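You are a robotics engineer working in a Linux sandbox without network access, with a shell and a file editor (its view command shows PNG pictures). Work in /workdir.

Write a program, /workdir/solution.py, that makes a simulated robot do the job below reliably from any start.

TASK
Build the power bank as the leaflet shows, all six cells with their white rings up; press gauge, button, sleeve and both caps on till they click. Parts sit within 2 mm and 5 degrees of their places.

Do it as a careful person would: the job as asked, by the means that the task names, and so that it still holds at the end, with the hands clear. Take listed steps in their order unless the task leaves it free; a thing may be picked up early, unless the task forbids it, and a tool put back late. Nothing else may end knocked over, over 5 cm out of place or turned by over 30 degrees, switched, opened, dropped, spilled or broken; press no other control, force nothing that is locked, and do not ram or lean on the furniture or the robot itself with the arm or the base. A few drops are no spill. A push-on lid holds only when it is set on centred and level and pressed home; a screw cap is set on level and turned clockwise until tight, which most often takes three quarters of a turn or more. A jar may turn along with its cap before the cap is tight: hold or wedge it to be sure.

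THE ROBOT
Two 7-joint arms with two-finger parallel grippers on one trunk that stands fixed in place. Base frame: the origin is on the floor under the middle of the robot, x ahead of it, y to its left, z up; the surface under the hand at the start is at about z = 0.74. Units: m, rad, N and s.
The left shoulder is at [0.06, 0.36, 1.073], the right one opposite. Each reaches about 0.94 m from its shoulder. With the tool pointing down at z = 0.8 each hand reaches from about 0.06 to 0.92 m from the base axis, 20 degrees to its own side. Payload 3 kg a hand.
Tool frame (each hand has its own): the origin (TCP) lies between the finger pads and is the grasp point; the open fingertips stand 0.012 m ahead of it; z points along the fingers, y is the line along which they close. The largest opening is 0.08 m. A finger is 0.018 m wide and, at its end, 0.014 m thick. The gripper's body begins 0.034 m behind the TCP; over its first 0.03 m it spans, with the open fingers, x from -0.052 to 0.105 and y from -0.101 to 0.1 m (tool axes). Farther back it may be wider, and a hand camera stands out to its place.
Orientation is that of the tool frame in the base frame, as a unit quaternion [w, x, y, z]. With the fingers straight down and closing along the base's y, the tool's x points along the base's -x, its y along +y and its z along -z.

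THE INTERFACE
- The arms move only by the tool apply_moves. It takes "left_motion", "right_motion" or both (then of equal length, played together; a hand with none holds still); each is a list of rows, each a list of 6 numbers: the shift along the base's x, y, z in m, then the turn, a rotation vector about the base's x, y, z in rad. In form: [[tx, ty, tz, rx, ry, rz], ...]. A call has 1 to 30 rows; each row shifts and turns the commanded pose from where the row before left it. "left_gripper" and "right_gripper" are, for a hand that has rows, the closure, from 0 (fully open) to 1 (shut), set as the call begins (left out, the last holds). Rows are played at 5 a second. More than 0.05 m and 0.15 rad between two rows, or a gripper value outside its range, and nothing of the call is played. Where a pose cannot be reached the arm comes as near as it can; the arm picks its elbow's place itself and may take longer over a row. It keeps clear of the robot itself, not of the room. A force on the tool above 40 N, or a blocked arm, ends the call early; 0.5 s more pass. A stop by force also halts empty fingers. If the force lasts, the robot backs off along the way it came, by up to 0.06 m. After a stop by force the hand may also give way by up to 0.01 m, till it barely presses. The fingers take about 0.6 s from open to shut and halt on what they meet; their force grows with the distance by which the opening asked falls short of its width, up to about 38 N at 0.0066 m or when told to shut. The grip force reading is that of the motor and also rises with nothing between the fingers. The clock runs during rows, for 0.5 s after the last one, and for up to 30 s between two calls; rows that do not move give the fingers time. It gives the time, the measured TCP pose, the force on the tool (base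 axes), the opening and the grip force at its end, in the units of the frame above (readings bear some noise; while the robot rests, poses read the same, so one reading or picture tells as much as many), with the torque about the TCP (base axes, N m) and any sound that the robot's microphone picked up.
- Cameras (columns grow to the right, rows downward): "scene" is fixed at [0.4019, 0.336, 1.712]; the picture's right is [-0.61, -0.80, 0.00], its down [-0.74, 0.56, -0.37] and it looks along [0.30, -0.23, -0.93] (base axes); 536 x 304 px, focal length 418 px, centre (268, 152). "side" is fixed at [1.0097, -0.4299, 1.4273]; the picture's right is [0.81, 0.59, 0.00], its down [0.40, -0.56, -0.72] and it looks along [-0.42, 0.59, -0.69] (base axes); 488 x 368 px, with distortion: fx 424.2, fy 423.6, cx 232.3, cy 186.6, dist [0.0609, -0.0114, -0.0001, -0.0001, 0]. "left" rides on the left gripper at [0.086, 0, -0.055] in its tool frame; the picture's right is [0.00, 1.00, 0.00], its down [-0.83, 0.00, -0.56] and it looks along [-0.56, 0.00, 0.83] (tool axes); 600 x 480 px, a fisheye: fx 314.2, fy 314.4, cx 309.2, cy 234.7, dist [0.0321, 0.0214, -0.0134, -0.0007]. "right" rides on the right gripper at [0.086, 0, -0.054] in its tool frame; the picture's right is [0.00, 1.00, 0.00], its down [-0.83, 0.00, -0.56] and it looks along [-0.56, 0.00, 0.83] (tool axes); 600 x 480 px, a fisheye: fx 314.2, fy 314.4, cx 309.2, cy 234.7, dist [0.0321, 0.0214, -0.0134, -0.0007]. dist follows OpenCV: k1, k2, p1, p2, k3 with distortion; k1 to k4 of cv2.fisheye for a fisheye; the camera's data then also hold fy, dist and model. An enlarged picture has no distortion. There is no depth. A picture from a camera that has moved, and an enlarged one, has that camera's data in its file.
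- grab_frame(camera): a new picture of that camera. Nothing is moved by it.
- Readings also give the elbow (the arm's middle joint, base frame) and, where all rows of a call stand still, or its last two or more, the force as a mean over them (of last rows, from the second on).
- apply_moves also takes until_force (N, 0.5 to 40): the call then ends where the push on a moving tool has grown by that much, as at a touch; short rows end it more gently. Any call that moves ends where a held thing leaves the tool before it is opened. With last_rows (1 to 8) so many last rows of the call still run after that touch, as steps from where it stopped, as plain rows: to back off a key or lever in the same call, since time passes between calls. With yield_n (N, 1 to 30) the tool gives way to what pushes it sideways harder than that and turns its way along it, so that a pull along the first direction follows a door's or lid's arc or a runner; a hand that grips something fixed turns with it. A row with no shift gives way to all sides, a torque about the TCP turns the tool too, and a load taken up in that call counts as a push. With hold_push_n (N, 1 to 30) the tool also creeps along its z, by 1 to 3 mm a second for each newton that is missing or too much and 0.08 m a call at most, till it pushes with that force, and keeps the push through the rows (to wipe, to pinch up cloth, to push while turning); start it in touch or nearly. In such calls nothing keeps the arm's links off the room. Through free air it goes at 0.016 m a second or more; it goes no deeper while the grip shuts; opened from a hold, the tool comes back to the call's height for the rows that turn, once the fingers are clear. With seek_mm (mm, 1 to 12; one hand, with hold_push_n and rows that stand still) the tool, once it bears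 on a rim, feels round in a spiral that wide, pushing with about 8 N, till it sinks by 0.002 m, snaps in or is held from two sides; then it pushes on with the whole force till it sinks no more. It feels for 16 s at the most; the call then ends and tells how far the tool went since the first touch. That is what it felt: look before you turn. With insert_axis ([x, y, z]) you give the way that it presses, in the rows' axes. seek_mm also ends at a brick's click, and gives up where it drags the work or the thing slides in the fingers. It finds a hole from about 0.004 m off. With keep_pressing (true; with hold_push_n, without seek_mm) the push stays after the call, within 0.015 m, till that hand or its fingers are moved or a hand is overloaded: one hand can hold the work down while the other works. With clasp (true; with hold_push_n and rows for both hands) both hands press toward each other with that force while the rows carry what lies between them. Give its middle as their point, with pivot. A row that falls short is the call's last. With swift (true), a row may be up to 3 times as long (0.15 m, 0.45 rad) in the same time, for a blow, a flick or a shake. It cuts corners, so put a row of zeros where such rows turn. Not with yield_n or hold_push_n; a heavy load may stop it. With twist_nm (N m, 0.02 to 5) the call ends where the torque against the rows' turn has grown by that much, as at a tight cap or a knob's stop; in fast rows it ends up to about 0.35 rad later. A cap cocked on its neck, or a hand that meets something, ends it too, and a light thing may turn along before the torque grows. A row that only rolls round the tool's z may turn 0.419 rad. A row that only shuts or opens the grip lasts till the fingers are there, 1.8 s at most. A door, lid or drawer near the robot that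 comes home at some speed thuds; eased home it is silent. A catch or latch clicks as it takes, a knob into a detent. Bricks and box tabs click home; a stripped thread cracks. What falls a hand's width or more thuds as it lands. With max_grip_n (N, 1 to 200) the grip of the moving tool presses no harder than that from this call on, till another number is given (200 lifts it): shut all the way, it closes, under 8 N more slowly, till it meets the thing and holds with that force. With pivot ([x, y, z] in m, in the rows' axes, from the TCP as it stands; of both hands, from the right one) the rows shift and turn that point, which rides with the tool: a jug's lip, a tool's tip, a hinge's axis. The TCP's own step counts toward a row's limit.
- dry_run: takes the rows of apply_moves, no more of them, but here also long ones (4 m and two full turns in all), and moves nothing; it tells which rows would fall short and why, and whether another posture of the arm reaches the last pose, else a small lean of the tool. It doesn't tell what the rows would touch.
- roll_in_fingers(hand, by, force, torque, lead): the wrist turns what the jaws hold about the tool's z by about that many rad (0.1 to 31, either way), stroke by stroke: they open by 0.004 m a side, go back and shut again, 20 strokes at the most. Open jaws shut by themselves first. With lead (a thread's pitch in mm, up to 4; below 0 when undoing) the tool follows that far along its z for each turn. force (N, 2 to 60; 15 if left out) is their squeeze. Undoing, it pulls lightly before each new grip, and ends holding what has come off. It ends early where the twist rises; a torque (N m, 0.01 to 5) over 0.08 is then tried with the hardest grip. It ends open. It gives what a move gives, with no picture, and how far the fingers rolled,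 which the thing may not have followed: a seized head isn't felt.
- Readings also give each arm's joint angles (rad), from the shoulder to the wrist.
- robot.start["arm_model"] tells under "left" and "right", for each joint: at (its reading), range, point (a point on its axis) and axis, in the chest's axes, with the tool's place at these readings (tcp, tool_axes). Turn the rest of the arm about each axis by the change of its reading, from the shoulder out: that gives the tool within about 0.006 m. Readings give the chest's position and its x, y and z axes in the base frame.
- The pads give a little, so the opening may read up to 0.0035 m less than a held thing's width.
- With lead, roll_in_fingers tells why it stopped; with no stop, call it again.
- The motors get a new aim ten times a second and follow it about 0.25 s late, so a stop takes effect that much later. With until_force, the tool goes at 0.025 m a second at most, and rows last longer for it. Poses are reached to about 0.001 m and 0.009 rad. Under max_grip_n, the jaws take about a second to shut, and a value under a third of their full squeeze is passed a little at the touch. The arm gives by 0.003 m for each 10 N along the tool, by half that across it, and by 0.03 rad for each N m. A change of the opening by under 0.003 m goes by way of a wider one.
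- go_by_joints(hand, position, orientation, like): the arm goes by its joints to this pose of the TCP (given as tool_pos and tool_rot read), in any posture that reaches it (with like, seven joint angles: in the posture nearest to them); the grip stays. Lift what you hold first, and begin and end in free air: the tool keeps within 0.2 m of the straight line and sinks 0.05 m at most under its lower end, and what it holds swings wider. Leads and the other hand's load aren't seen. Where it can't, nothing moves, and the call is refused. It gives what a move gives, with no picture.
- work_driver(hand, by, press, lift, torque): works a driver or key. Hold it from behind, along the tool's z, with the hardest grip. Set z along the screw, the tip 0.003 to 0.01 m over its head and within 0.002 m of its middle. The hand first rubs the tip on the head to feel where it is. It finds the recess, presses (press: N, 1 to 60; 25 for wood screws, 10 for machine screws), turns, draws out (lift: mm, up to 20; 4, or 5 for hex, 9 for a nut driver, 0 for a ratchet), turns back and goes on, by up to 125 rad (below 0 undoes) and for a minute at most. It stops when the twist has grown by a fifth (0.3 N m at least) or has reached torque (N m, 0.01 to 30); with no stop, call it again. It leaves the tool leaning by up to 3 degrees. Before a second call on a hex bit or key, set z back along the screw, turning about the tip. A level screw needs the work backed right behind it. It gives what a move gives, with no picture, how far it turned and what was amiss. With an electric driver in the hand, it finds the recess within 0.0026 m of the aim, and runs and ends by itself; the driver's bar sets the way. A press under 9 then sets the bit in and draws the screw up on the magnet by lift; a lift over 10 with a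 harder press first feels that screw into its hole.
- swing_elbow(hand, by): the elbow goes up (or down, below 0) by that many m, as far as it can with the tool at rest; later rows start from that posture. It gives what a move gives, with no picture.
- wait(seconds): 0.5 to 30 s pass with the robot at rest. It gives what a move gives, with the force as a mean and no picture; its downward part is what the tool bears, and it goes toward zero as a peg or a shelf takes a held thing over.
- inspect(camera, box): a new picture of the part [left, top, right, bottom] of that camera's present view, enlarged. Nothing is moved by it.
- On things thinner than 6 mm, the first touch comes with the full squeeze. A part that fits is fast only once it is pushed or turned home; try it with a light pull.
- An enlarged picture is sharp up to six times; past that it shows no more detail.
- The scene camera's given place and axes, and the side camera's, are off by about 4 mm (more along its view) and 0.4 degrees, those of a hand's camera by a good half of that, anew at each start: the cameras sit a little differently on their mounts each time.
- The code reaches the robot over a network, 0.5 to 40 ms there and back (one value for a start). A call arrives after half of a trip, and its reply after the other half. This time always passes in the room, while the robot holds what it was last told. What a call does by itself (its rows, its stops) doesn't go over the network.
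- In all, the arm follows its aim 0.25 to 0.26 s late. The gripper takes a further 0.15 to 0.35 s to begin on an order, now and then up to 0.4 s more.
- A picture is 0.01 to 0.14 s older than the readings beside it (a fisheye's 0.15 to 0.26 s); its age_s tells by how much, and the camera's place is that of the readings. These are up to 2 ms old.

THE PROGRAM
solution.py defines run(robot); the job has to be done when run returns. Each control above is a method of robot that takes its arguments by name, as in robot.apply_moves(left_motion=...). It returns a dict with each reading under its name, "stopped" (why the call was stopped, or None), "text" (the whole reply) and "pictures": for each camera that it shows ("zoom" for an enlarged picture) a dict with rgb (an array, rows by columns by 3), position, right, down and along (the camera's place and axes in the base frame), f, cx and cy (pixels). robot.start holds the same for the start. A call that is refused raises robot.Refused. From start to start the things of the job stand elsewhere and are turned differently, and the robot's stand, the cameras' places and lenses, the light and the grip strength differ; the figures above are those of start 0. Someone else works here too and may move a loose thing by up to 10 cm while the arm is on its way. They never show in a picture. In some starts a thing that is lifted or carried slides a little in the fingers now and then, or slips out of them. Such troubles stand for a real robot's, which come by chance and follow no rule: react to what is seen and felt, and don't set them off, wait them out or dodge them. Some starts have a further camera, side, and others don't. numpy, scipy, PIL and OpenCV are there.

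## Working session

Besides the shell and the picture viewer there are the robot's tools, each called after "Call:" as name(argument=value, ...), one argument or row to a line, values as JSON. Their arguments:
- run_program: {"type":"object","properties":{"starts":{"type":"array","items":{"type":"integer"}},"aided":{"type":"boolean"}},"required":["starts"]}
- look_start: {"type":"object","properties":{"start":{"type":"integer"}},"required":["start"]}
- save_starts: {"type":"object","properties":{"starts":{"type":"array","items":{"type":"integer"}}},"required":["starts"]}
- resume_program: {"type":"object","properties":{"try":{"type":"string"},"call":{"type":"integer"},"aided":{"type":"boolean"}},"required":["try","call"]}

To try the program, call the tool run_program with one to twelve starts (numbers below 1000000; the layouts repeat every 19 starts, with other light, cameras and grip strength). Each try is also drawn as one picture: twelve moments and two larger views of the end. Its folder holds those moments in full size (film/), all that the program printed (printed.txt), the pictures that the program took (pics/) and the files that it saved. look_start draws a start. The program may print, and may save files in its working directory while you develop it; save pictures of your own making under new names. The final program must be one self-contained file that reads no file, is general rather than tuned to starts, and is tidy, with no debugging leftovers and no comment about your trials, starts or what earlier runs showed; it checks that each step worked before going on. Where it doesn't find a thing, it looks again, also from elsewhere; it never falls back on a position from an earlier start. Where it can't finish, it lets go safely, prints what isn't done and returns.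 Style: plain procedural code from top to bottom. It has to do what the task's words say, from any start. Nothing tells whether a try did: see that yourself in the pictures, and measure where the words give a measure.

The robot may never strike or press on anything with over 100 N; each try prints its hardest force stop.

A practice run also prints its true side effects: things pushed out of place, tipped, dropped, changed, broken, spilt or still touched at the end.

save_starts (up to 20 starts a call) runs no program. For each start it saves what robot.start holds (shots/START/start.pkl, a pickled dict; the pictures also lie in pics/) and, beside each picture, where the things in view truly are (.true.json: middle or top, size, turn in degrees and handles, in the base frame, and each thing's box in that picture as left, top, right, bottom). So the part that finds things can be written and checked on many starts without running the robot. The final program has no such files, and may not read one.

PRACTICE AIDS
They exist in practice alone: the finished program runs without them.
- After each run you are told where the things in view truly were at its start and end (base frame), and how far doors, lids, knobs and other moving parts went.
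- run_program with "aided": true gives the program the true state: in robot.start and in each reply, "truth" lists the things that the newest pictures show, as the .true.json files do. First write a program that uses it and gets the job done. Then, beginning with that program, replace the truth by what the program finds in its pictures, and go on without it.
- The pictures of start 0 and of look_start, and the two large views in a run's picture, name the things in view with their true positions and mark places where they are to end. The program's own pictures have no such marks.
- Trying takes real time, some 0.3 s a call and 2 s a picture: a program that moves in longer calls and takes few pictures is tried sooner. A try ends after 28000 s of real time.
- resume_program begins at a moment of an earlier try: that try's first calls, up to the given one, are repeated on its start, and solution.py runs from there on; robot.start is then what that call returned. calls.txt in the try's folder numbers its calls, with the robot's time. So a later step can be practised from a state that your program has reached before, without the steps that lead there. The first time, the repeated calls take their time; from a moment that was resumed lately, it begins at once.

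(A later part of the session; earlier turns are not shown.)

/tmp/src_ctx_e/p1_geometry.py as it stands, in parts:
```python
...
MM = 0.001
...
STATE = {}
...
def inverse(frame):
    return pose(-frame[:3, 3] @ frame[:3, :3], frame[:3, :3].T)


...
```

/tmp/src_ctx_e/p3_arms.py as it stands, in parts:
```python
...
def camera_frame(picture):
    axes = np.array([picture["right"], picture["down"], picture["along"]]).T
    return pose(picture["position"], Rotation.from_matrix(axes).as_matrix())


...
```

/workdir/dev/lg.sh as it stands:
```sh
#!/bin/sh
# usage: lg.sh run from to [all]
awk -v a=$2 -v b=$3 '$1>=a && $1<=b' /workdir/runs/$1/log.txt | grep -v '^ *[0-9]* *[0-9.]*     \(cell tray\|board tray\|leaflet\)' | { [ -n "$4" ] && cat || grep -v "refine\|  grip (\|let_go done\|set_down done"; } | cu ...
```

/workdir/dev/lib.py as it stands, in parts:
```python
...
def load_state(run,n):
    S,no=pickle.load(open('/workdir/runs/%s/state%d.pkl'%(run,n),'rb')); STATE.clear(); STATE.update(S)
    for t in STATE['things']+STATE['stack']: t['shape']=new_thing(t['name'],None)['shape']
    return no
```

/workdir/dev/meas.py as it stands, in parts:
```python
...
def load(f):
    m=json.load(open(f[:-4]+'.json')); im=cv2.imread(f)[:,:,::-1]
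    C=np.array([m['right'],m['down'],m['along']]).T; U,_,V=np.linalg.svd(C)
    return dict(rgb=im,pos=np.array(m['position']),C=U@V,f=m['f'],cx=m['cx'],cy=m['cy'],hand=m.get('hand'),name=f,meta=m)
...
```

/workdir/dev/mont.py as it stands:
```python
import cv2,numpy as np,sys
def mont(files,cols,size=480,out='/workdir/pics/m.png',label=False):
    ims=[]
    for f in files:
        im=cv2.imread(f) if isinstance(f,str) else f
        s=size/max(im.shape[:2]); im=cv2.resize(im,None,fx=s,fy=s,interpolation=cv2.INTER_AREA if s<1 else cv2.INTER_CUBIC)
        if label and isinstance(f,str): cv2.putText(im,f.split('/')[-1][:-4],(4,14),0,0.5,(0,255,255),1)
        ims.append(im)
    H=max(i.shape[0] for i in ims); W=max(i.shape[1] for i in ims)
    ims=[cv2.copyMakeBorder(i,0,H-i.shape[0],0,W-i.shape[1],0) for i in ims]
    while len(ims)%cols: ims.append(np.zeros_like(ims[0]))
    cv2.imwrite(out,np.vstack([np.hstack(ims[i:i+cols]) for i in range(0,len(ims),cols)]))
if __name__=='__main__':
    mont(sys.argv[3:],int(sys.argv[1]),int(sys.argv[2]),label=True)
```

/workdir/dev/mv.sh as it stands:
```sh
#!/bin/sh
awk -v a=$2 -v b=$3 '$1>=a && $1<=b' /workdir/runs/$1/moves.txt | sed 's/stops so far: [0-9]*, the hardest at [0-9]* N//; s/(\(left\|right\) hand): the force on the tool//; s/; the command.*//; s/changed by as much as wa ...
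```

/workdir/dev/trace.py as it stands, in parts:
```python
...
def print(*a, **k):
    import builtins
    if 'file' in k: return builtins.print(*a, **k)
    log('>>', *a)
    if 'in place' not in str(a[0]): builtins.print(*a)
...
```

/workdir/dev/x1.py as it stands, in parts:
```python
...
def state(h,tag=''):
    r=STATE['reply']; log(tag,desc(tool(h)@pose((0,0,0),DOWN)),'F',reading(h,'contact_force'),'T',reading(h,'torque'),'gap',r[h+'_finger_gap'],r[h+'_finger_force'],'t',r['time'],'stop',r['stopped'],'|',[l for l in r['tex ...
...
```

```bash
cd /workdir && W=150 dev/lg.sh 034_start123 684 692 all; W=125 dev/mv.sh 034_start123 684 709; echo; W=150 dev/lg.sh 034_start129 172 182 all; W=130 dev/mv.sh 034_start129 170 182; W=190 dev/mv.sh 034_start118 668 675
```

```text
 685  900.5   refine foot+green+grey+cell+cell+cell [685] LEVEL s=0.60 n=1620 (784.92 170.68 740.03) yaw 137.24 tilt 0.31
 685  900.5 CHECK_STACK sleeve (784.45 170.22 744.13) yaw 136.75 tilt 0.29 err [-1.4  0.2  0.1] yaw 1.8 T0 flat  0.2s
 687  903.1     refine top cap [687]  s=0.56 n=237 (782.01 169.25 843.29) yaw 137.06 tilt 0.06
 687  903.1     refine top cap [687] SLID s=0.57 n=237 (782.02 169.26 843.29) yaw 137.07 tilt 0.05
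 687  903.1   grip (-0.66 -0.04 15.88) yaw 89.79 tilt 0.21
 691  906.9     refine top cap [691]  s=0.56 n=237 (783.73 169.51 837.45) yaw 136.75 tilt 0.42
 691  906.9     refine top cap [691] SLID s=0.58 n=237 (783.76 169.54 837.46) yaw 136.76 tilt 0.45
 691  906.9   grip (-0.66 -0.03 15.89) yaw 89.79 tilt 0.23
 691  906.9   refine sleeve [691] STEADY s=0.53 n=152 (784.06 170.02 744.15) yaw 135.30 tilt 0.29
 691  906.9 AIM top cap (783.73 169.51 837.45) yaw 136.75 tilt 0.42 err [-1.2  0.5 -0.6] yaw -0.2 T1 flat  0.2s
 684  900.5 l move<travel<go_over<check_stack 11 (751.00 136.70 927.60) yaw -134.61 tilt 0.89 F [0.  1.1 0.2] gap 51.7/40 q0.
 686  903.1 l move<travel<aim<insert 9 (783.70 169.40 859.30) yaw -133.08 tilt 0.41 F [ 0.2  0.  -0.9] gap 51.7/39 q0.4 
 688  904.4 l move<travel<aim<insert 3 (784.90 170.50 859.40) yaw -133.08 tilt 0.41 F [ 0.  -0.2 -0.1] gap 51.7/40 q0.4 
 689  905.7 l move<travel<aim<insert 4 (785.20 170.00 853.80) yaw -133.48 tilt 0.67 F [0.1 0.2 0.7] gap 51.7/40 q0.4 
 690  906.9 l move<aim<insert 3 (785.20 169.90 853.80) yaw -133.48 tilt 0.67 F [ 0.5  0.  -0.4] gap 51.7/40 q0.4 
 692  908.1 l feel_in<insert 3 (785.50 169.80 848.80) yaw -134.82 tilt 0.73 F [-0.2 -0.6 -0.2] gap 51.7/40 q0.4 
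 693  911.3 l lower<feel_in<insert 15 (786.40 170.10 840.80) yaw -134.82 tilt 0.65 F [0.9 0.1 1.4] gap 51.7/40 q0.4 stopped i
 694  912.2 l bear_down<feel_in<insert 2 (785.60 170.60 840.80) yaw -134.82 tilt 0.65 F [ 0.  -0.2  1.9] gap 51.7/40 q0.4 
 695  913.1 l bear_down<feel_in<insert 2 (786.10 170.60 840.40) yaw -134.82 tilt 0.57 F [0.1 0.1 3.4] gap 51.7/40 q0.4 
 696  914.2 l feel_in<insert 3 (785.70 170.50 841.80) yaw -134.82 tilt 0.73 F [-0.5  0.6 -0.6] gap 51.7/40 q0.4 
 697  916.0 l lower<feel_in<insert 6 (785.60 169.90 840.80) yaw -134.82 tilt 0.49 F [1.  0.1 2.7] gap 51.7/40 q0.4 
 698  916.9 l bear_down<feel_in<insert 2 (786.00 169.90 840.80) yaw -134.82 tilt 0.51 F [0.7 0.4 2.1] gap 51.7/39 q0.4 
 699  917.8 l bear_down<feel_in<insert 2 (785.50 169.90 840.60) yaw -134.82 tilt 0.51 F [0.2 0.3 4.4] gap 51.7/40 q0.4 
 700  918.8 l bear_down<feel_in<insert 2 (786.30 169.90 840.00) yaw -134.82 tilt 0.47 F [-0.2  1.1  6.8] gap 51.7/40 q0.4 
 701  919.9 l feel_in<insert 3 (785.00 169.80 840.80) yaw -134.82 tilt 0.65 F [ 0.1 -0.3  2.4] gap 51.7/40 q0.4 
 702  921.4 l lower<feel_in<insert 5 (785.20 170.30 840.30) yaw -134.82 tilt 0.51 F [ 0.9 -0.4  5.5] gap 51.7/39 q0.4 
 703  922.5 l feel_in<insert 3 (784.40 170.40 840.90) yaw -134.82 tilt 0.73 F [-0.1 -0.4  1.7] gap 51.7/40 q0.4 
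 704  924.0 l lower<feel_in<insert 5 (784.20 170.60 840.60) yaw -135.33 tilt 0.34 F [ 0.8 -0.4  4. ] gap 51.7/40 q0.4 
 705  925.0 l bear_down<feel_in<insert 2 (784.10 170.60 840.60) yaw -135.33 tilt 0.34 F [0.7 0.5 3.5] gap 51.7/40 q0.4 
 706  925.9 l bear_down<feel_in<insert 2 (784.90 170.60 840.50) yaw -135.33 tilt 0.34 F [ 0.3 -0.4  4.7] gap 51.7/40 q0.4 
 707  927.4 l move<feel_in<insert 5 (784.60 171.00 851.50) yaw -135.33 tilt 0.69 F [0.4 0.2 0.1] gap 51.7/40 q0.4 
 708  928.6 l move<travel<go_over<check_stack 3 (784.60 170.20 857.80) yaw -135.33 tilt 0.69 F [ 0.5 -0.9 -0.2] gap 51.7/40 q
 709  931.4 l move<travel<go_over<check_stack 11 (750.70 136.70 928.80) yaw -134.82 tilt 0.41 F [-0.2  0.3  0.3] gap 0.0/31 q

 172  224.1 TAKE green (785.71 254.91 766.49) yaw 90.00 tilt 0.13 err [-0.3  0.9 -0.6] yaw -0.0 T0 flat  0.1s
 176  229.4     refine green [176]  s=0.40 n=289 (633.94 162.46 767.79) yaw 90.20 tilt 0.23
 176  229.4     refine green [176] SLID s=0.40 n=289 (633.94 162.44 767.78) yaw 90.20 tilt 0.23
 176  229.4   grip (-1.79 -0.02 9.36) yaw 179.87 tilt 0.08
 176  229.4   TROUBLE in aim the green has slid in the fingers
 176  229.4 AIM green (633.94 162.46 767.79) yaw 90.20 tilt 0.23 err [ 0.9  0.5 -0.3] yaw 0.2 T0 flat  0.1s
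 176  229.4 >> Trouble with the green: the green has slid in the fingers.
 177  231.3     TROUBLE in free_hand there is no free place for the green
 177  231.3   free_hand done 
 177  231.3   >> While clearing the hands: there is no free place for the green.
 178  233.1     TROUBLE in free_hand there is no free place for the green
 178  233.1   free_hand done 
 178  233.1   >> While clearing the hands: there is no free place for the green.
 179  235.0     TROUBLE in free_hand there is no free place for the green
 179  235.0   free_hand done 
 179  235.0   >> While clearing the hands: there is no free place for the green.
 182  243.7   let_go done 
 170  219.4 l lower<take 8 (785.80 255.90 764.10) yaw -90.00 tilt 0.41 F [-0.1  0.4 -1.1] gap 76.5/0 q0.1 
 171  222.5 l take 8 (785.90 255.90 763.70) yaw -90.00 tilt 0.41 F [-0.3 -0.7  1.1] gap 63.4/21 q0.1 
 172  224.1 l move<take 5 (785.70 255.00 776.30) yaw -90.00 tilt 0.41 F [ 0.  -0.4 -1. ] gap 63.4/21 q0.1 
 173  225.2 l move<travel<aim<insert 3 (785.50 255.00 780.30) yaw -90.00 tilt 0.41 F [-0.3 -0.4  0.4] gap 63.4/21 q0.1 
 174  227.9 l move<travel<aim<insert 11 (632.60 163.30 789.40) yaw -90.00 tilt 0.26 F [ 0.2 -0.3  0.4] gap 63.4/21 q0.3 
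 175  229.4 l move<travel<aim<insert 5 (632.80 163.10 777.10) yaw -89.92 tilt 0.26 F [-0.5  0.  -0.1] gap 63.4/21 q0.3 
 177  231.3 l move<free_hand<clear_hands 6 (633.40 162.30 791.90) yaw -90.00 tilt 0.26 F [-0.1 -0.4  0.1] gap 63.4/21 q0.3 
 178  233.1 l move<free_hand<clear_hands 5 (634.10 162.30 806.20) yaw -90.00 tilt 0.26 F [ 0.5  0.4 -0.4] gap 63.4/21 q0.3 
 179  235.0 l move<free_hand<clear_hands 5 (634.10 161.30 820.70) yaw -89.92 tilt 0.26 F [-0.5 -0.3  0.5] gap 63.4/20 q0.3 
 180  239.4 l lower<clear_hands 23 (635.90 162.60 762.30) yaw -90.00 tilt 0.26 F [-0.3 -0.4  0.3] gap 63.4/21 q0.3 stopped in row 
 181  241.9 l let_go<clear_hands 5 (634.90 163.30 762.40) yaw -90.00 tilt 0.11 F [-1.5 -0.3 -0.3] gap 72.6/0 q0.3 
 182  243.7 l move<let_go<clear_hands 4 (634.70 163.20 777.60) yaw -89.92 tilt 0.11 F [0.3 0.8 0.3] gap 71.3/0 q0.3 
 669  932.1 r move<travel<take 6 (679.00 144.20 772.90) yaw 41.84 tilt 0.26 F [-0.5  0.   0. ] gap 22.6/0 q0.6 
 671  933.0 r move<take 5 (678.80 143.50 771.60) yaw 41.84 tilt 1.09 F [0.7 0.9 0.1] gap 22.6/0 q0.6 right hand out of reach, approached as far as the arm can: row 1 (row 1: the arm is stret
 672  933.7 r move<take 4 (678.70 143.70 772.60) yaw 41.84 tilt 1.06 F [ 0.4 -0.2 -0.8] gap 22.6/0 q0.6 right hand out of reach, approached as far as the arm can: row 1 (row 1: the arm is st
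 673  934.5 r move<take 4 (677.20 142.80 771.50) yaw 41.84 tilt 1.09 F [-0.6 -0.4  0.4] gap 22.6/0 q0.6 right hand out of reach, approached as far as the arm can: row 1 (row 1: the arm is st
 674  935.6 r move<travel<go_home<clear_hands 3 (676.60 142.90 780.30) yaw 41.84 tilt 1.09 F [-0.1  0.1 -0.3] gap 22.6/0 q0.6 
 675  936.5 r move<travel<go_home<clear_hands 23 (673.20 133.40 781.70) yaw 41.11 tilt 1.38 F [ 0.  -0.6  0.9] gap 22.6/0 q0.6 right hand out of reach, approached as far as the arm can: row 
```

```bash
cd /workdir && W=190 dev/lg.sh 034_start127 640 1030 | grep -v "^ *[0-9]* *[0-9.]*     \(cell\|green\|grey\|red\|yellow\|leaflet\|blue\|top\|button\|foot\|sleeve\|dust\)" | grep -v "unwind\|clear_hands\|choose\|anyhow\|====" | cut -c1-190 | head -60
```

```text
 645  849.6   SITS_RIGHT blue (777.89 151.02 814.57) yaw 76.36 tilt 0.21 err [-1.1 -1.  -0.1] yaw 0.4 T0  True 0.4s
 645  849.6 SECURE blue (777.89 151.02 814.57) yaw 76.36 tilt 0.21 err [-1.1 -1.  -0.1] yaw 0.4 T0   0.5s
 645  849.6 >> The blue is in place.
 645  849.6 PLAN gauge : gauge left seat cost 1.6 from (567.90 -137.88 742.64) yaw -0.65 tilt 14.02 to (777.89 151.01 816.17) yaw 76.36 tilt 0.21 w 26 m 0.003 tool (563.59 -137.76 759.91) ya
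 650  857.5 CHECK_STACK blue (779.30 151.92 814.57) yaw 76.31 tilt 0.22 err [ 0.3 -0.1 -0.1] yaw 0.3 T0   0.2s
 656  869.4 EXAMINE gauge (571.95 -143.34 746.21) yaw 122.47 tilt 98.74 err [ 3.2 -0.4 -2.6] yaw -56.5 T13   1.2s
 656  869.4 NO PLAN gauge 0.6s
 656  869.4 >> Trouble with the gauge: there is no way to take the gauge.
 706  928.9 SURVEY 10s 20
 706  928.9     gauge (571.78 -142.26 748.42) yaw -10.66 tilt 90.09 0.38
 706  928.9 PLAN gauge : gauge left stage cost 2.0 from (571.78 -142.26 748.42) yaw -10.66 tilt 90.09 to (601.30 111.27 744.02) yaw -90.00 tilt 30.00 w 26 m 0.006 tool (568.92 -133.49 762.90
 714  952.0 EXAMINE gauge (567.52 -139.84 750.21) yaw 167.00 tilt 112.23 err [-1.   2.8  0.3] yaw -12.0 T13   1.2s
 714  952.0 PLAN gauge : gauge right stage cost 0.8 from (567.52 -139.84 750.21) yaw 167.00 tilt 112.23 to (628.78 -84.84 752.28) yaw 150.00 tilt 90.00 w 26 m 0.006 tool (566.99 -132.15 759.
 722  969.6 EXAMINE gauge (568.57 -141.20 748.86) yaw 175.40 tilt 92.67 err [-0.3  1.8  0.6] yaw -3.6 T13 flat  0.2s
 722  969.6 PLAN gauge : gauge left stage cost 4.7 from (568.57 -141.20 748.86) yaw 175.40 tilt 92.67 to (594.04 69.33 746.73) yaw 30.00 tilt 15.00 w 26 m 0.003 tool (568.06 -128.43 760.42) 
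 730  986.4 EXAMINE gauge (566.38 -138.25 752.39) yaw 166.54 tilt 117.85 err [-2.1  4.1  2. ] yaw -12.5 T13   1.2s
 730  986.4 PLAN gauge : gauge left stage cost 0.8 from (566.38 -138.25 752.39) yaw 166.54 tilt 117.85 to (599.18 113.78 747.16) yaw 60.00 tilt 90.00 w 26 m 0.006 tool (566.23 -129.69 761.01
 734  992.9   TROUBLE in take the gauge has moved
 734  992.9 TAKE gauge (566.87 -137.38 751.97) yaw 166.81 tilt 120.75 err [-1.9  4.9  1.4] yaw -12.2 T13   0.1s
 734  992.9 >> Trouble with the gauge: the gauge has moved.
 782 1048.9 SURVEY 9s 20
 782 1048.9     gauge (570.79 -138.16 745.13) yaw 179.31 tilt 14.75 0.44
 782 1048.9 PLAN gauge : gauge left seat cost 0.7 from (570.79 -138.16 745.13) yaw 179.31 tilt 14.75 to (778.81 152.53 816.17) yaw -103.97 tilt 0.23 w 26 m 0.006 tool (566.64 -137.49 761.08)
 786 1062.1 CHECK_STACK blue (779.32 151.91 814.57) yaw 76.34 tilt 0.24 err [ 0.3 -0.1 -0.1] yaw 0.3 T0   0.2s
 790 1071.7 EXAMINE gauge (578.14 -145.72 735.66) yaw 81.77 tilt 100.89 err [  9.4  -2.8 -13.3] yaw 82.8 T13   1.3s
 790 1071.7 NO PLAN gauge 0.4s
 790 1071.7 >> Trouble with the gauge: there is no way to take the gauge.
 839 1129.8 SURVEY 10s 20
 839 1129.8     gauge (573.86 -142.88 749.09) yaw -175.85 tilt 98.82 0.40
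 839 1129.8 PLAN gauge : gauge left stage cost 3.1 from (573.86 -142.88 749.09) yaw -175.85 tilt 98.82 to (630.84 -76.25 748.21) yaw -0.00 tilt 30.00 w 26 m 0.003 tool (574.12 -133.32 763.76
 847 1152.3 EXAMINE gauge (569.05 -141.48 747.15) yaw 153.30 tilt 119.95 err [ 0.6  0.8 -3.3] yaw -25.7 T13   1.1s
 847 1152.3 NO PLAN gauge 0.3s
 847 1152.3 >> Trouble with the gauge: there is no way to take the gauge.
 893 1206.1 SURVEY 9s 20
 893 1206.1     gauge (573.15 -138.25 745.42) yaw 178.33 tilt 15.35 0.38
 893 1206.1 PLAN gauge : gauge left seat cost 1.4 from (573.15 -138.25 745.42) yaw 178.33 tilt 15.35 to (778.64 152.08 816.17) yaw -103.82 tilt 0.25 w 26 m 0.006 tool (568.84 -137.55 761.33)
 898 1220.4 CHECK_STACK blue (779.54 151.91 814.57) yaw 76.26 tilt 0.27 err [ 0.5 -0.1 -0.1] yaw 0.3 T0   0.2s
 902 1230.0 EXAMINE gauge (565.44 -140.66 757.21) yaw -160.68 tilt 100.52 err [-3.3  2.2  8.3] yaw 20.3 T13   1.1s
 902 1230.0 NO PLAN gauge 4.2s
 902 1230.0 >> Trouble with the gauge: there is no way to take the gauge.
 946 1285.7 SURVEY 9s 20
 946 1285.7     gauge (570.84 -137.62 744.24) yaw -0.46 tilt 15.00 0.47
 946 1285.7 PLAN gauge : gauge left seat cost 2.8 from (570.84 -137.62 744.24) yaw -0.46 tilt 15.00 to (779.40 152.25 816.17) yaw 76.03 tilt 0.27 w 26 m 0.006 tool (566.23 -137.56 761.44) ya
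 951 1299.8 CHECK_STACK blue (779.25 152.01 814.57) yaw 76.27 tilt 0.29 err [ 0.3 -0.  -0.1] yaw 0.3 T0   0.2s
 956 1308.6 EXAMINE gauge (569.82 -138.12 744.30) yaw 179.04 tilt 11.77 err [-0.2 -0.1  1.2] yaw 0.0 T13   1.2s
 956 1308.6 PLAN gauge : gauge left seat cost 2.0 from (569.82 -138.12 744.30) yaw 179.04 tilt 11.77 to (779.25 152.01 816.17) yaw -103.73 tilt 0.29 w 26 m 0.006 tool (566.46 -138.13 760.46)
 965 1320.8 TAKE gauge (569.68 -138.24 755.14) yaw 179.57 tilt 13.05 err [-0.4 -1.4  1. ] yaw 0.6 T13   0.2s
 972 1331.4 AIM gauge (779.40 150.81 824.75) yaw -103.64 tilt 0.37 err [ 0.4 -0.2  0.8] yaw 0.4 T2   0.2s
 974 1334.7   ## heard: snap
 974 1334.7 feel_in done True
 980 1340.7   SITS_RIGHT gauge (779.94 151.89 816.10) yaw -103.81 tilt 0.18 err [ 0.9 -0.1  0.1] yaw 0.2 T0  True 0.4s
 980 1340.7 SECURE gauge (779.94 151.89 816.10) yaw -103.81 tilt 0.18 err [ 0.9 -0.1  0.1] yaw 0.2 T0   0.4s
 980 1340.7 >> The gauge is in place.
 980 1340.7 PLAN button : button left seat cost 0.2 from (564.55 41.83 741.98) yaw -27.12 tilt 7.94 to (802.24 146.43 819.19) yaw -13.70 tilt 0.18 w 10 m 0.006 tool (564.21 43.91 757.03) yaw
 984 1342.8 CHECK_STACK blue (779.98 151.98 814.40) yaw 76.26 tilt 0.20 err [ 1.  -0.  -0.2] yaw 0.3 T0   0.2s
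 989 1350.4 EXAMINE button (563.38 43.37 739.80) yaw -26.07 tilt 0.00 err [-0.6  0.4  0.1] yaw 20.9 T0 flat  0.2s
 989 1350.4 PLAN button : button left seat cost 0.2 from (563.38 43.37 739.80) yaw -26.07 tilt 0.00 to (802.32 146.50 819.18) yaw -13.74 tilt 0.20 w 10 m 0.006 tool (563.38 43.37 755.00) yaw
 999 1362.7 TAKE button (565.29 43.34 750.98) yaw 3.90 tilt 1.61 err [ 1.1  0.4 -0.7] yaw 50.9 T0   0.2s
1006 1372.1 AIM button (802.01 145.90 829.65) yaw -13.70 tilt 0.12 err [ 2.  -0.1 -1.1] yaw 51.3 T1   0.2s
1008 1376.1   ## heard: snap
```

```bash
cd /workdir && ls runs/034_start127/v | grep -i gauge | head -30; python3 dev/mont.py 4 330 $(ls runs/034_start127/v/*examine_gauge* | head -8); W=260 dev/mv.sh 034_start118 671 682; grep -n "PLAN button" runs/034_start118/log.txt | cut -c1-230
```

```text
0653_examine_gauge.jpg
0656_examine_gauge.jpg
0712_examine_gauge.jpg
0714_examine_gauge.jpg
0719_examine_gauge.jpg
0722_examine_gauge.jpg
0728_examine_gauge.jpg
0730_examine_gauge.jpg
0734_take_gauge.jpg
0788_examine_gauge.jpg
0790_examine_gauge.jpg
0845_examine_gauge.jpg
0847_examine_gauge.jpg
0900_examine_gauge.jpg
0902_examine_gauge.jpg
0954_examine_gauge.jpg
0956_examine_gauge.jpg
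0960_take_gauge.jpg
0968_aim_gauge.jpg
0972_aim_gauge.jpg
0977_sits_right_gauge.jpg
0980_sits_right_gauge.jpg
 671  933.0 r move<take 5 (678.80 143.50 771.60) yaw 41.84 tilt 1.09 F [0.7 0.9 0.1] gap 22.6/0 q0.6 right hand out of reach, approached as far as the arm can: row 1 (row 1: the arm is stretched; short by 0.003 m and 0.052 rad)
 672  933.7 r move<take 4 (678.70 143.70 772.60) yaw 41.84 tilt 1.06 F [ 0.4 -0.2 -0.8] gap 22.6/0 q0.6 right hand out of reach, approached as far as the arm can: row 1 (row 1: the arm is stretched; short by 0.004 m and 0.017 rad)
 673  934.5 r move<take 4 (677.20 142.80 771.50) yaw 41.84 tilt 1.09 F [-0.6 -0.4  0.4] gap 22.6/0 q0.6 right hand out of reach, approached as far as the arm can: row 1 (row 1: the arm is stretched; short by 0.004 m and 0.035 rad)
 674  935.6 r move<travel<go_home<clear_hands 3 (676.60 142.90 780.30) yaw 41.84 tilt 1.09 F [-0.1  0.1 -0.3] gap 22.6/0 q0.6 
 675  936.5 r move<travel<go_home<clear_hands 23 (673.20 133.40 781.70) yaw 41.11 tilt 1.38 F [ 0.  -0.6  0.9] gap 22.6/0 q0.6 right hand out of reach, approached as far as the arm can: row 1 (row 1: joint 4 at its end (1 is at the shoulder); short by 0.026 m 
 676  937.6 r go_home<clear_hands 10 (675.60 134.10 822.10) yaw 41.11 tilt 1.38 F [-0.3  0.4 -0.4] gap 22.6/0 q0.9 right hand out of reach, approached as far as the arm can: row 3 (row 3: joint 4 at its end (1 is at the shoulder); short by 0.02 m and 0.0 rad)
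 677  942.6 r unwind<go_home<clear_hands 0 (400.30 -450.10 1020.00) yaw -0.11 tilt 0.26 F [ 0.4 -0.3  0.3] gap 22.6/0 q0.2 
 680  947.3 l move<travel<go_over 17 (740.40 128.80 829.70) yaw -18.43 tilt 4.21 F [ 0.  -0.3  0.3] gap 22.4/0 q0.3 
 682  951.4 l move<travel<go_home<use 17 (398.70 450.30 1019.70) yaw -0.34 tilt 0.51 F [ 0.3 -0.6  0.3] gap 22.4/0 q0.4 
499: 635  878.8 PLAN button : button right stage cost 3.6 from (830.63 -88.06 744.77) yaw -17.18 tilt 0.00 to (678.75 144.75 739.80) yaw -150.00 tilt 0.00 w 10 m 0.003 tool (823.51 -89.68 761.53) yaw -167.18 tilt 15.00 0.5s
503: 640  889.1 PLAN button : button right stage cost 3.6 from (830.44 -87.42 744.78) yaw 0.67 tilt 0.00 to (678.75 144.75 739.80) yaw -150.00 tilt 0.00 w 10 m 0.003 tool (827.51 -88.25 761.13) yaw -164.33 tilt 15.00 0.4s
513: 658  914.4 PLAN button : button right seat cost 2.4 from (678.84 144.83 740.00) yaw -150.00 tilt 0.00 to (744.47 -74.16 824.44) yaw -46.11 tilt 0.17 w 10 m 0.006 tool (678.84 144.83 757.80) yaw 45.00 tilt 0.00 0.1s
519: 666  930.1 PLAN button : button right seat cost 2.4 from (678.96 144.40 739.80) yaw -153.34 tilt 0.00 to (744.52 -74.37 824.44) yaw -46.12 tilt 0.17 w 10 m 0.006 tool (678.96 144.40 757.60) yaw 41.66 tilt 0.00 0.1s
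529: 677  942.6 PLAN button : button left stage cost 1.5 from (679.74 145.33 739.05) yaw -153.21 tilt 4.41 to (678.75 144.75 739.80) yaw 150.00 tilt 0.00 w 10 m 0.006 tool (680.94 145.57 755.00) yaw -18.21 tilt 4.41 0.6s
533: 681  947.3 PLAN button : button right seat cost 2.0 from (678.19 144.63 739.80) yaw -160.69 tilt 0.00 to (744.52 -74.37 824.44) yaw -46.12 tilt 0.17 w 10 m 0.006 tool (678.19 144.63 755.00) yaw 4.31 tilt 0.00 0.1s
539: 688  958.7 PLAN button : button right seat cost 2.5 from (679.14 144.61 739.80) yaw -162.57 tilt 0.00 to (744.55 -74.23 824.44) yaw 133.95 tilt 0.18 w 10 m 0.006 tool (679.14 144.61 757.60) yaw 2.43 tilt 0.00 0.1s
```

View /workdir/pics/m.png

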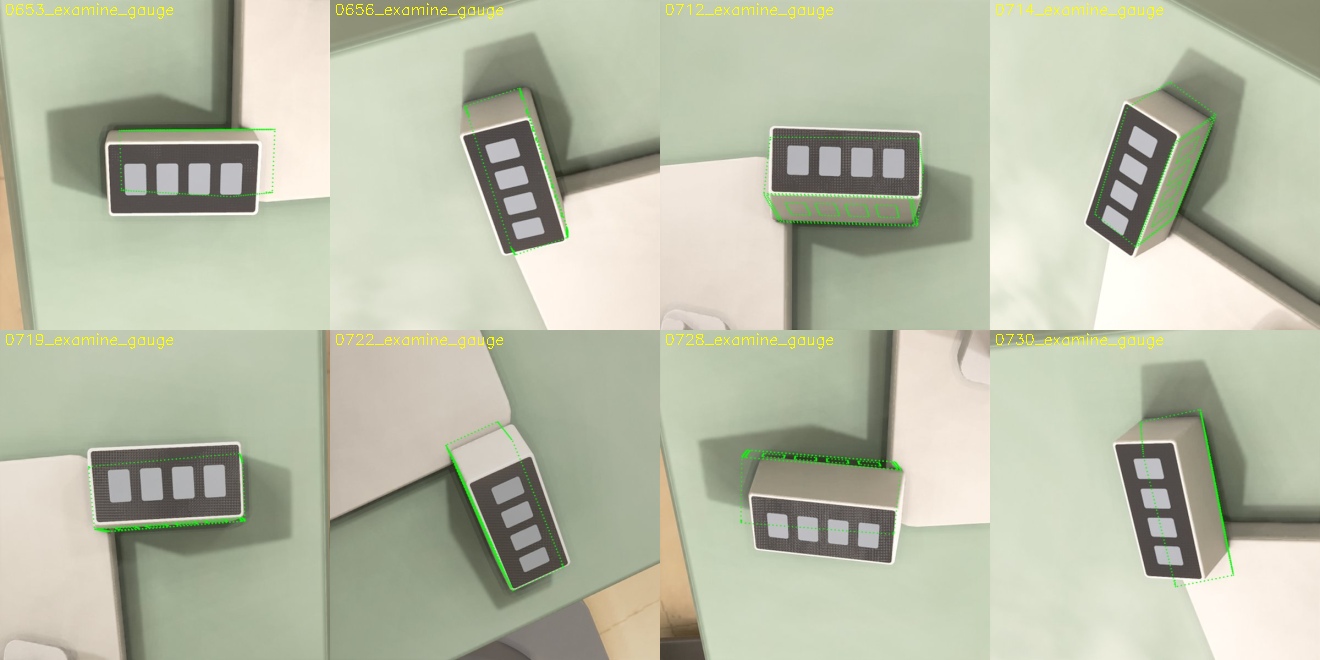

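```bash
cd /workdir && sed -n '1,8p;16,211p' src/p4*.py; W=150 dev/lg.sh 034_start127 651 656 all; ls runs/034_start127/pics | head -5; grep -c . runs/034_start127/calls.txt; grep -n "40\b" runs/034_start118/calls.txt | grep -i "force" | head -3
```

```text
# ---------------------------------------------------------------- fitting shapes to pictures

RAY_STEPS = 0.5 - 0.5 * np.cos(np.pi * (np.arange(72) + 0.7) / 72.4)
EDGE_BINS = np.arange(-9, 10)
EDGE_KERNEL = np.exp(-0.5 * ((EDGE_BINS[2:-2, None] - np.arange(-40, 41) / 4) / 1.1) ** 2).astype(np.float32)
EDGE_MIX = np.array([[1 / 3, 1 / 3, 1 / 3], [1.2, -1.2, 0], [0.7, 0.7, -1.4]], np.float32).T

# How far a pose may be off before a fit: along x, y and z, then about them. The last two are in the tool's axes.

HUES = {"table": (166, 40, 0.06), "green": (178, 16, 0.24), "purple": (-70, 24, 0.11), "red": (33, 14, 0.38),
        "yellow": (82, 12, 0.36), "blue": (-112, 17, 0.27), "orange": (62, 13, 0.33), "teal": (-150, 18, 0.22),
        "pink": (10, 15, 0.14)}
CHROMA = np.array([[1, -1, 0] / np.sqrt(2), [1, 1, -2] / np.sqrt(6)], np.float32).T


def colour_table():
    """How much each colour looks like each of COLOURS, by its two chroma values and its brightness."""
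    a, b, light = grid(np.arange(-96, 97) / 64, np.arange(-96, 97) / 64, np.arange(-12, 4) / 4).T
    hue, depth = np.arctan2(b, a), np.hypot(a, b)
    plain = 1 / (1 + (depth / 0.14) ** 4)
    looks = {"air": np.ones(len(a)), "black": plain * np.clip(-light / 0.9, 0.3, 1), "metal": 0.5 + plain / 2,
             "grey": plain * np.clip(-light / 0.3, 0.4, 1), "white": np.clip(1.7 + light, 0, 1) / (1 + (depth / 0.08) ** 4)}
    for name, (centre, width, least) in HUES.items():
        looks[name] = np.exp(-(wrapped(hue - np.radians(centre)) / np.radians(width)) ** 4) * depth ** 4 / (depth ** 4 + least ** 4)
    looks["table"] = looks["table"] * (1 - looks["green"]) * np.clip(2.2 + light, 0, 1)
    return (255 * np.array([looks[name] for name in COLOURS])).astype(np.uint8)


LOOKS = colour_table()


def colour_codes(view, colours):
    """The columns of LOOKS for colours of this view."""
    if "light" not in view:
        view["light"] = np.log(np.quantile(view["rgb"][::8, ::8, 1], 0.9) + 10)
    logs = np.log(colours) - STATE["white"].get(view["hand"], 0)
    chroma = np.clip(logs @ CHROMA * 64 + 96.5, 0, 192).astype(int)
    return (chroma[..., 0] * 193 + chroma[..., 1]) * 16 + np.clip((logs.mean(-1) - view["light"]) * 4 + 12.5, 0, 15).astype(int)


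def camera_of(view):
    return view["tool"] @ STATE["mount"][view["hand"]]


def pixels_of(view, points):
    local = into(camera_of(view), points)
    return view["centre"] + view["f"] * local[..., :2] / np.maximum(local[..., 2:], 1e-3)


def framed(view, pixels):
    return ((pixels > 3) & (pixels < np.array(view["rgb"].shape[1::-1]) - 4)).all(-1)


def sample(view, pixels, level=0):
    """The picture's colours at these pixels, a little above zero, from a copy halved that many times."""
    if "pyramid" not in view:
        view["pyramid"] = [cv2.GaussianBlur((view["rgb"].astype(np.uint16) + 10) * 128, (0, 0), 0.8)]
    while len(view["pyramid"]) <= level:
        view["pyramid"].append(cv2.pyrDown(view["pyramid"][-1]))
    where = (pixels / 2 ** level).astype(np.float32).reshape(len(pixels), -1, 2)
    found = cv2.remap(view["pyramid"][level], where, None, cv2.INTER_LINEAR, borderMode=cv2.BORDER_REPLICATE)
    return found.reshape(*pixels.shape[:-1], 3).astype(np.float32) / 128


def crossing(low, high, start, spans, reach):
    """Where lines from a start enter and leave a box, in shares of their spans."""
    near, far = (low - start) / (spans + 1e-12), (high - start) / (spans + 1e-12)
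    near, far = np.minimum(near, far).T, np.maximum(near, far).T
    return np.maximum(np.maximum(near[0], near[1]), np.maximum(near[2], 0)), \
        np.minimum(np.minimum(far[0], far[1]), np.minimum(far[2], reach))


def first_met(thing, eye, points, reach=1.0):
    """The colour that each line from the eye meets first in the thing, going that many times as far as its point."""
    start = into(thing["pose"], eye)
    spans = into(thing["pose"], points) - start
    enter, leave = crossing(*thing["shape"]["corners"][[0, -1]], start, spans, reach)
    near, met = enter < leave, np.zeros(len(points), int)
    if near.any():
        parts = enter[near, None] + (leave - enter)[near, None] * RAY_STEPS
        found = stuff(thing["shape"], np.moveaxis(start[:, None, None] + parts * spans[near].T[..., None], 0, 2))
        met[near] = found[np.arange(len(found)), np.argmax(found > 0, 1)]
    return met


def in_sight(view, points, things):
    """Which points lie within the picture, hidden neither by the things nor by the fingers."""
    seen, eye = framed(view, pixels_of(view, points)), camera_of(view)[:3, 3]
    if not seen.any():
        return seen
    centre = points[seen].mean(0)
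    extent, ahead = norm(points[seen] - centre).max(), unit(centre - eye)
    for thing in things:
        offset = middle(thing) - eye
        if seen.any() and norm(offset - ahead * (offset @ ahead)) < extent + thing["shape"]["radius"]:
            seen[seen] = first_met(thing, eye, points[seen]) == 0
    start = into(view["tool"], eye)
    spans = into(view["tool"], points) - start
    for low, high in gripper_boxes(view["gap"])[:4]:
        for side in ([1, 1, 1], [1, -1, 1]):
            enter, leave = crossing(low - 0.7 * MM, high + 0.7 * MM, start * side, spans * side, 1.0)
            seen &= enter > leave
    return seen


def finger_marks(view):
    ends = np.array(FINGER_EDGES) * MM + [0, view["gap"] / 2, 0]
    ends = np.vstack([ends, ends * [1, -1, 1]])
    marks = np.array([(start + part * (end - start), unit(end - start))
                      for start, end in ends for part in np.linspace(0.1, 0.9, 20)])
    return marks[framed(view, pixels_of(view, marks[:, 0]))]


def edge_marks_from(thing, eye):
    """The thing's edge points as seen from there, with their directions and the ways into the air, in its own frame."""
    posts = thing["shape"]["posts"]
    to_eye = into(thing["pose"], eye)[:2] - posts[:, :2]
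    graze = np.arccos(np.minimum(posts[:, 3] / norm(to_eye), 1))
    angles = np.arctan2(to_eye[:, 1], to_eye[:, 0]) + posts[:, 6] * graze
    ways = np.c_[np.cos(angles), np.sin(angles), np.zeros(len(posts))]
    upright = np.stack([posts[:, :3] + posts[:, 3:4] * ways, np.tile(UP, (len(posts), 1)), ways], 1)
    return np.vstack([thing["shape"]["rims"], upright[(ways[:, :2] * posts[:, 4:6] >= 0).all(1) & (graze > 0.3)]])


def edge_marks(thing, view, others=(), every=1):
    """The visible edge points of a thing and their directions, in its own frame."""
    if thing["name"] == "fingers":
        return finger_marks(view)
    marks = edge_marks_from(thing, camera_of(view)[:3, 3])[::every]
    lifted = out_of(thing["pose"], marks[:, 0] + 2.5 * thing["shape"]["pitch"] * marks[:, 2])
    return marks[in_sight(view, lifted, [thing] + without(others, thing)), :2]


def edge_lines(frame, marks, view):
    """For edge marks: their places in the camera's frame, their pixels and the normals of their edges there."""
    relative = inverse(camera_of(view)) @ frame
    local, along = out_of(relative, marks[:, 0]), marks[:, 1] @ relative[:3, :3].T
    flat = local[:, :2] / local[:, 2:]
    runs = unit(along[:, :2] - flat * along[:, 2:])
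    return local, view["centre"] + view["f"] * flat, np.c_[-runs[:, 1], runs[:, 0]]


def edge_sides(thing, marks, view):
    """The colours that should show on the two sides of each marked edge; 0 where the thing itself doesn't show."""
    if thing["name"] == "fingers":
        return np.zeros((2, len(marks)), int)
    local, _, normals = edge_lines(thing["pose"], marks, view)
    step = np.c_[normals, np.zeros(len(marks))] * np.maximum(0.4 * MM, 1.5 * local[:, 2:] / view["f"])
    camera = camera_of(view)
    return np.array([first_met(thing, camera[:3, 3], out_of(camera, local + side * step), 3) for side in (-1, 1)])


def side_match(codes, sides):
    """How well the colours on both sides of each place of a profile fit those that should show there."""
    match = 1.0
    for way, own, beyond in ((-1, *sides), (1, *sides[::-1])):
        foreign = (own == 0) & (beyond >= COLOURS.index("green"))
        looks = np.where(foreign[:, None], 255 - LOOKS[beyond[:, None], codes], LOOKS[own[:, None], codes]) / 255
        near, far = [looks[:, np.clip(np.arange(2, len(EDGE_BINS) - 2) + way * bins, 0, len(EDGE_BINS) - 1)] for bins in (2, 4)]
        match = match * (0.3 + 0.7 * np.maximum(near, 0.8 * far))
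    return match


def edge_peaks(thing, marks, sides, view, step, centre):
    """Looks across each marked edge in steps of that length for the picture's edges.

    Gives their strengths, their places in steps, and how many steps each mark moves with a shift
    of the thing and with a turn about that centre.
    """
    local, pixels, normals = edge_lines(thing["pose"], marks, view)
    stride = np.maximum(step * view["f"] / local[:, 2], 0.6)
    level = int(np.clip(np.log2(np.median(stride) / 0.8), 0, 4))
    profile = sample(view, pixels[:, None] + EDGE_BINS[:, None] * (normals * stride[:, None])[:, None], level)
    slope = norm((profile[:, 2:] - profile[:, :-2]) / profile.mean(1, keepdims=True) @ EDGE_MIX)
    before, at, after = slope[:, :-2], slope[:, 1:-1], slope[:, 2:]
    contrast = norm(np.log(profile[:, 3:-1] / profile[:, 1:-3]) @ EDGE_MIX)
    strengths = ((at > before) & (at >= after)) * np.clip(np.sqrt(contrast) / 0.35 - 0.4, 0, 1.6)
    strengths *= side_match(colour_codes(view, profile), sides)
    places = EDGE_BINS[2:-2] + np.clip(0.5 * (before - after) / np.minimum(before - 2 * at + after, -1e-6), -0.5, 0.5)
    camera = camera_of(view)
    gradient = np.c_[normals, -np.sum(normals * local[:, :2], 1) / local[:, 2]] @ camera[:3, :3].T
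    rates = np.c_[gradient, np.cross(out_of(camera, local) - centre, gradient)]
    return strengths, places, norm(marks[:, 1:2]), rates * (view["f"] / local[:, 2] / stride)[:, None]


def best_change(strengths, places, trust, rates, prior, expected, tries):
    """The change of pose that lays the marks on the strongest edges, sought from several beginnings."""
    support, pull = strengths @ EDGE_KERNEL, (strengths * places) @ EDGE_KERNEL
    share, firsts = trust[:, 0] * min(1, 150 / trust.sum()), np.arange(len(rates)) * 81
    weight = share[:, None] / (support + 0.5)
    support, weight, pull = [each.astype(np.float32).ravel() for each in (support, weight * support, weight * pull)]
    spread = np.linalg.cholesky(np.linalg.inv(rates.T @ rates / len(rates) + 4 * prior))
    changes = RANDOM.normal(size=(tries, 6)) * np.linspace(0, 1.6, tries)[:, None] @ spread.T
    products = (rates[:, :, None] * rates[:, None]).reshape(-1, 36)
    for _ in range(7):
        bins = np.clip(changes @ (4 * rates.T) + 40.5, 0, 80).astype(int) + firsts
        certainty = (weight.take(bins) @ products).reshape(-1, 6, 6)
        changes = np.linalg.solve(certainty + prior, (pull.take(bins) @ rates + prior @ expected)[..., None])[..., 0]
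    found = support.take(bins)
    strain = np.sum((changes - expected) @ prior * (changes - expected), 1) / 2
    best = np.argmax(found @ share - strain)
    return changes[best], float(np.minimum(found[best], 1) @ share / share.sum())


 653  864.6   refine gauge [653] NEAR s=0.76 n=380 (570.37 -139.66 743.01) yaw -0.67 tilt 12.55
 653  864.6   refine gauge [653] LEVEL s=0.48 n=380 (568.67 -140.24 740.00) yaw -3.12 tilt 0.00
 656  869.4   refine gauge [653, 656] LOOSE s=0.50 n=778 (570.13 -138.18 743.67) yaw -0.87 tilt 11.93
 656  869.4   refine gauge [653, 656] LEVEL s=0.29 n=760 (569.07 -138.67 740.00) yaw -2.29 tilt 0.00
 656  869.4   choose gauge (569.43 -142.48 751.16) yaw 119.05 tilt 98.63
 656  869.4   refine gauge [653, 656] LOOSE s=0.65 n=624 (572.07 -143.35 746.04) yaw 121.20 tilt 98.79
 656  869.4   choose gauge (571.95 -143.34 746.21) yaw 122.47 tilt 98.74
 656  869.4 EXAMINE gauge (571.95 -143.34 746.21) yaw 122.47 tilt 98.74 err [ 3.2 -0.4 -2.6] yaw -56.5 T13   1.2s
 656  869.4 NO PLAN gauge 0.6s
 656  869.4 >> Trouble with the gauge: there is no way to take the gauge.
000_left.json
000_left.png
000_right.json
000_right.png
000_scene.json
1168
```

```bash
cd /workdir && ls runs/034_start127/pics | sed -n '8,14p'; grep -n "inspect" runs/034_start127/calls.txt | sed -n '1,2p' | cut -c1-200; python3 -c "
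import json,glob;f=sorted(glob.glob('/workdir/runs/034_start127/pics/*zoom*json'))[3];print(f,json.load(open(f)))"; sed -n '110,118p' src/p2*.py; ls -d runs/0[23]* | wc -l; du -sh runs; df -h /workdir | tail -1
```

```text
000_side.png
002_zoom.json
002_zoom.png
003_zoom.json
003_zoom.png
006_zoom.json
006_zoom.png
2:2 2.2 s inspect
3:3 2.2 s inspect
/workdir/runs/034_start127/pics/007_zoom.json {'position': [0.3131, -0.452, 1.0754], 'right': [0.0016, 1.0, 0.0002], 'down': [0.8274, -0.0014, 0.5617], 'along': [0.5617, -0.0007, -0.8274], 'f': 1283.9, 'cx': -371.9, 'cy': -245.4, 'age_s': 0.23}
            airy = around == 0
            keep = airy.any(0) & ~level & ~upright
            plain = (airy.sum(0) == 1) & ((around == around.max(0)) | airy).all(0)
            trust = np.where(plain, 0.15, np.where(airy[1] & airy[3], 1.0, 0.4))[:, None]
            rims.append(np.stack([place, trust * np.c_[-normals[:, 1], normals[:, 0], np.zeros(len(points))],
                                  unit((ways * airy[..., None]).sum(0))], 1)[keep])
    return np.vstack(rims)


117
11G	runs
/dev/vda        252G   12G   70G  15% /
```

```bash
cd /workdir && grep -E "EXAMINE.*T(9|1[0-9])[0-9]" runs/03*/log.txt | grep -v "cell\|gauge\|button" | cut -c1-150; python3 dev/mont.py 3 440 runs/034_start123/v/07[5]*examine_top* runs/034_start123/v/0948_examine* $(ls runs/033_start103/v/*examine_yellow* | sed -n '1,3p')
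```

```text
runs/032_start84/log.txt: 619  840.3 EXAMINE yellow (611.27 -107.55 819.74) yaw 89.77 tilt 0.21 err [-68.7 -28.5  67.3] yaw 87.8 T180   0.5s
runs/032_start84/log.txt: 665  925.4   EXAMINE yellow (679.59 -78.75 753.28) yaw 1.86 tilt 0.57 err [-0.4  0.3  0.9] yaw -0.1 T180   0.5s
runs/032_start84/log.txt: 710 1007.7   EXAMINE yellow (679.71 -78.60 752.88) yaw 1.84 tilt 0.42 err [-0.3  0.4  0.5] yaw -0.2 T180   0.6s
runs/032_start84/log.txt: 754 1091.4   EXAMINE yellow (679.62 -78.69 753.18) yaw 1.82 tilt 0.59 err [-0.4  0.3  0.8] yaw -0.2 T180   0.5s
runs/032_start84/log.txt: 800 1167.2   EXAMINE yellow (679.82 -78.65 753.16) yaw 1.84 tilt 0.59 err [-0.2  0.3  0.8] yaw -0.2 T180   0.3s
runs/032_start84/log.txt: 848 1246.7   EXAMINE yellow (679.65 -78.62 752.94) yaw 1.87 tilt 0.48 err [-0.3  0.4  0.5] yaw -0.1 T180   0.4s
runs/033_start103/log.txt: 678  897.1 EXAMINE yellow (709.96 -104.66 752.74) yaw 76.07 tilt 0.68 err [-0.   0.3  0.3] yaw 0.1 T180   0.2s
runs/033_start103/log.txt: 735  981.3   EXAMINE yellow (685.69 -111.75 752.87) yaw 8.44 tilt 0.00 err [-0.3  0.3  0.5] yaw 0.4 T180 flat  0.2s
runs/033_start103/log.txt: 783 1048.8   EXAMINE yellow (685.63 -111.63 753.17) yaw 8.44 tilt 0.82 err [-0.4  0.4  0.8] yaw 0.4 T180   0.2s
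runs/033_start103/log.txt: 830 1117.0   EXAMINE yellow (685.76 -111.89 753.21) yaw 8.50 tilt 0.70 err [-0.2  0.1  0.8] yaw 0.5 T180   0.2s
runs/033_start103/log.txt: 880 1189.1   EXAMINE yellow (685.68 -111.76 753.15) yaw 8.50 tilt 0.00 err [-0.3  0.2  0.8] yaw 0.5 T180 flat  0.2s
runs/034_start123/log.txt: 759  999.3 EXAMINE top cap (708.35 131.71 737.07) yaw 48.35 tilt 1.05 err [ 0.4  0.6 -2.9] yaw 0.3 T180 flat  0.2s
runs/034_start123/log.txt: 825 1085.1 EXAMINE top cap (712.43 130.80 737.35) yaw 59.12 tilt 1.27 err [-1.5 -0.2 -2.6] yaw 0.1 T180 flat  0.2s
runs/034_start123/log.txt: 886 1166.2 EXAMINE top cap (712.25 129.11 737.66) yaw 60.71 tilt 1.45 err [-1.7  0.  -2.3] yaw 0.7 T180 flat  0.2s
runs/034_start123/log.txt: 948 1249.7 EXAMINE top cap (649.87 -28.62 749.87) yaw 150.15 tilt 0.33 err [-0.2  0.4 -4.1] yaw 0.2 T180   0.1s
```

View /workdir/pics/m.png

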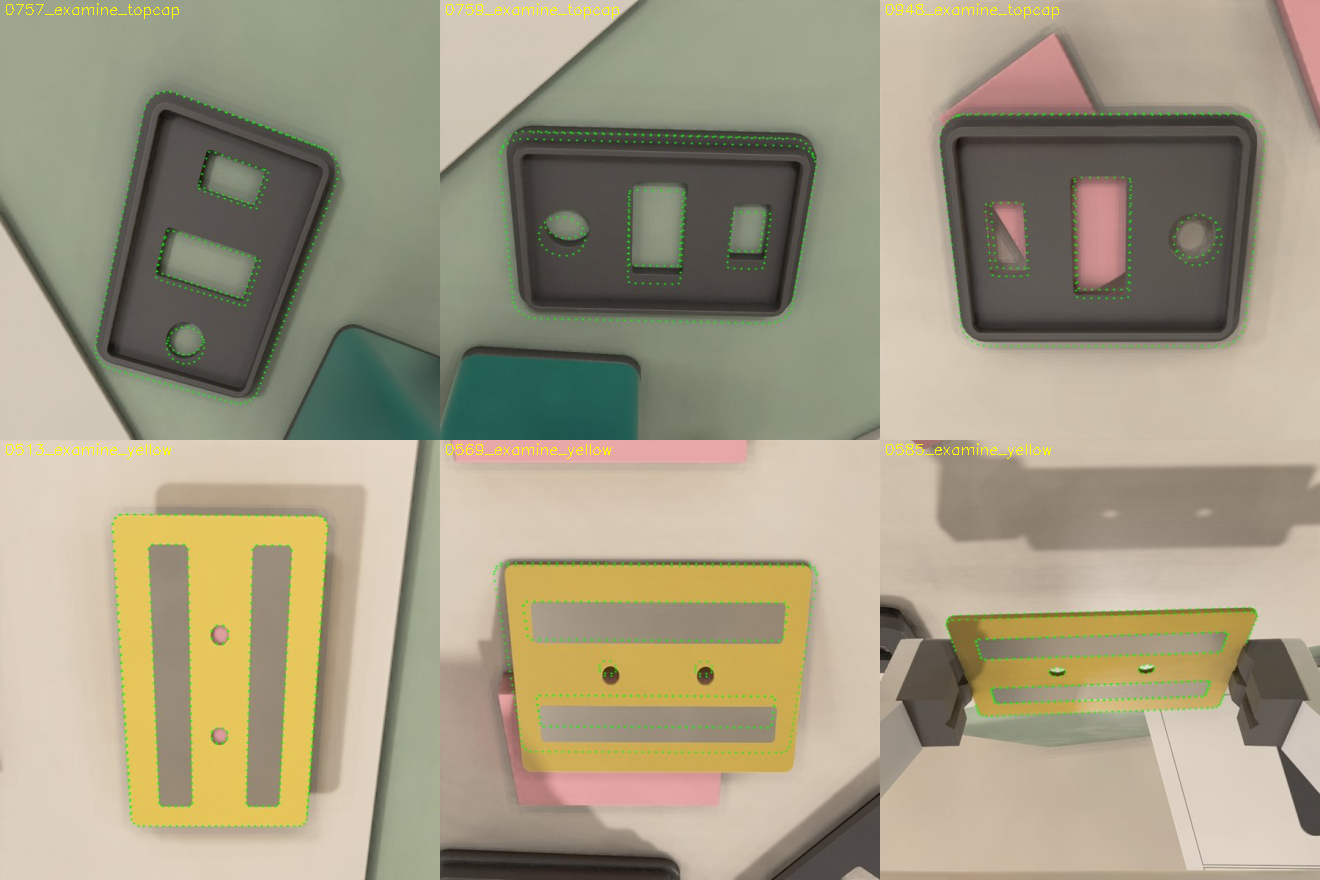

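```bash
cd /workdir && python3 dev/mont.py 2 440 $(ls runs/033_start103/v/067*examine_yellow* runs/032_start84/v/066*examine_yellow* | sed -n '1p;$p'); cat >> dev/lib.py <<'EOF'
import re
def state_before(run,n):
    ns=sorted(int(re.search(r'state(\d+)',f).group(1)) for f in glob.glob('/workdir/runs/%s/state*.pkl'%run))
    no=load_state(run,max(k for k in ns if k<=n)); STATE.setdefault('strays',set()); STATE.setdefault('dropped',set()); return no
def view_at(run,n):
    f='/workdir/runs/%s/pics/%03d_zoom'%(run,n); m=json.load(open(f+'.json')); C=camera_frame(m)
    L=[l for l in open('/workdir/runs/%s/moves.txt'%run) if int(l.split()[0])<n][-1]
    h='left' if L.split()[2]=='l' else 'right'; gap=float(re.search(r'gap ([\d.]+)',L).group(1))*MM
    return dict(rgb=np.ascontiguousarray(cv2.imread(f+'.png')[:,:,::-1]),f=m['f'],centre=np.array([m['cx'],m['cy']]),hand=h,gap=gap,tool=C@inverse(STATE['given_mount'][h]),call=n)
EOF
for r in 034_start123 034_start127 033_start103 025_start38; do ls runs/$r/pics | wc -l; done; ls runs/034_start123/pics | sort -n | tail -2
```

```text
608
682
614
0
1469_zoom.json
1469_zoom.pngls: cannot access 'runs/025_start38/pics': No such file or directory
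```

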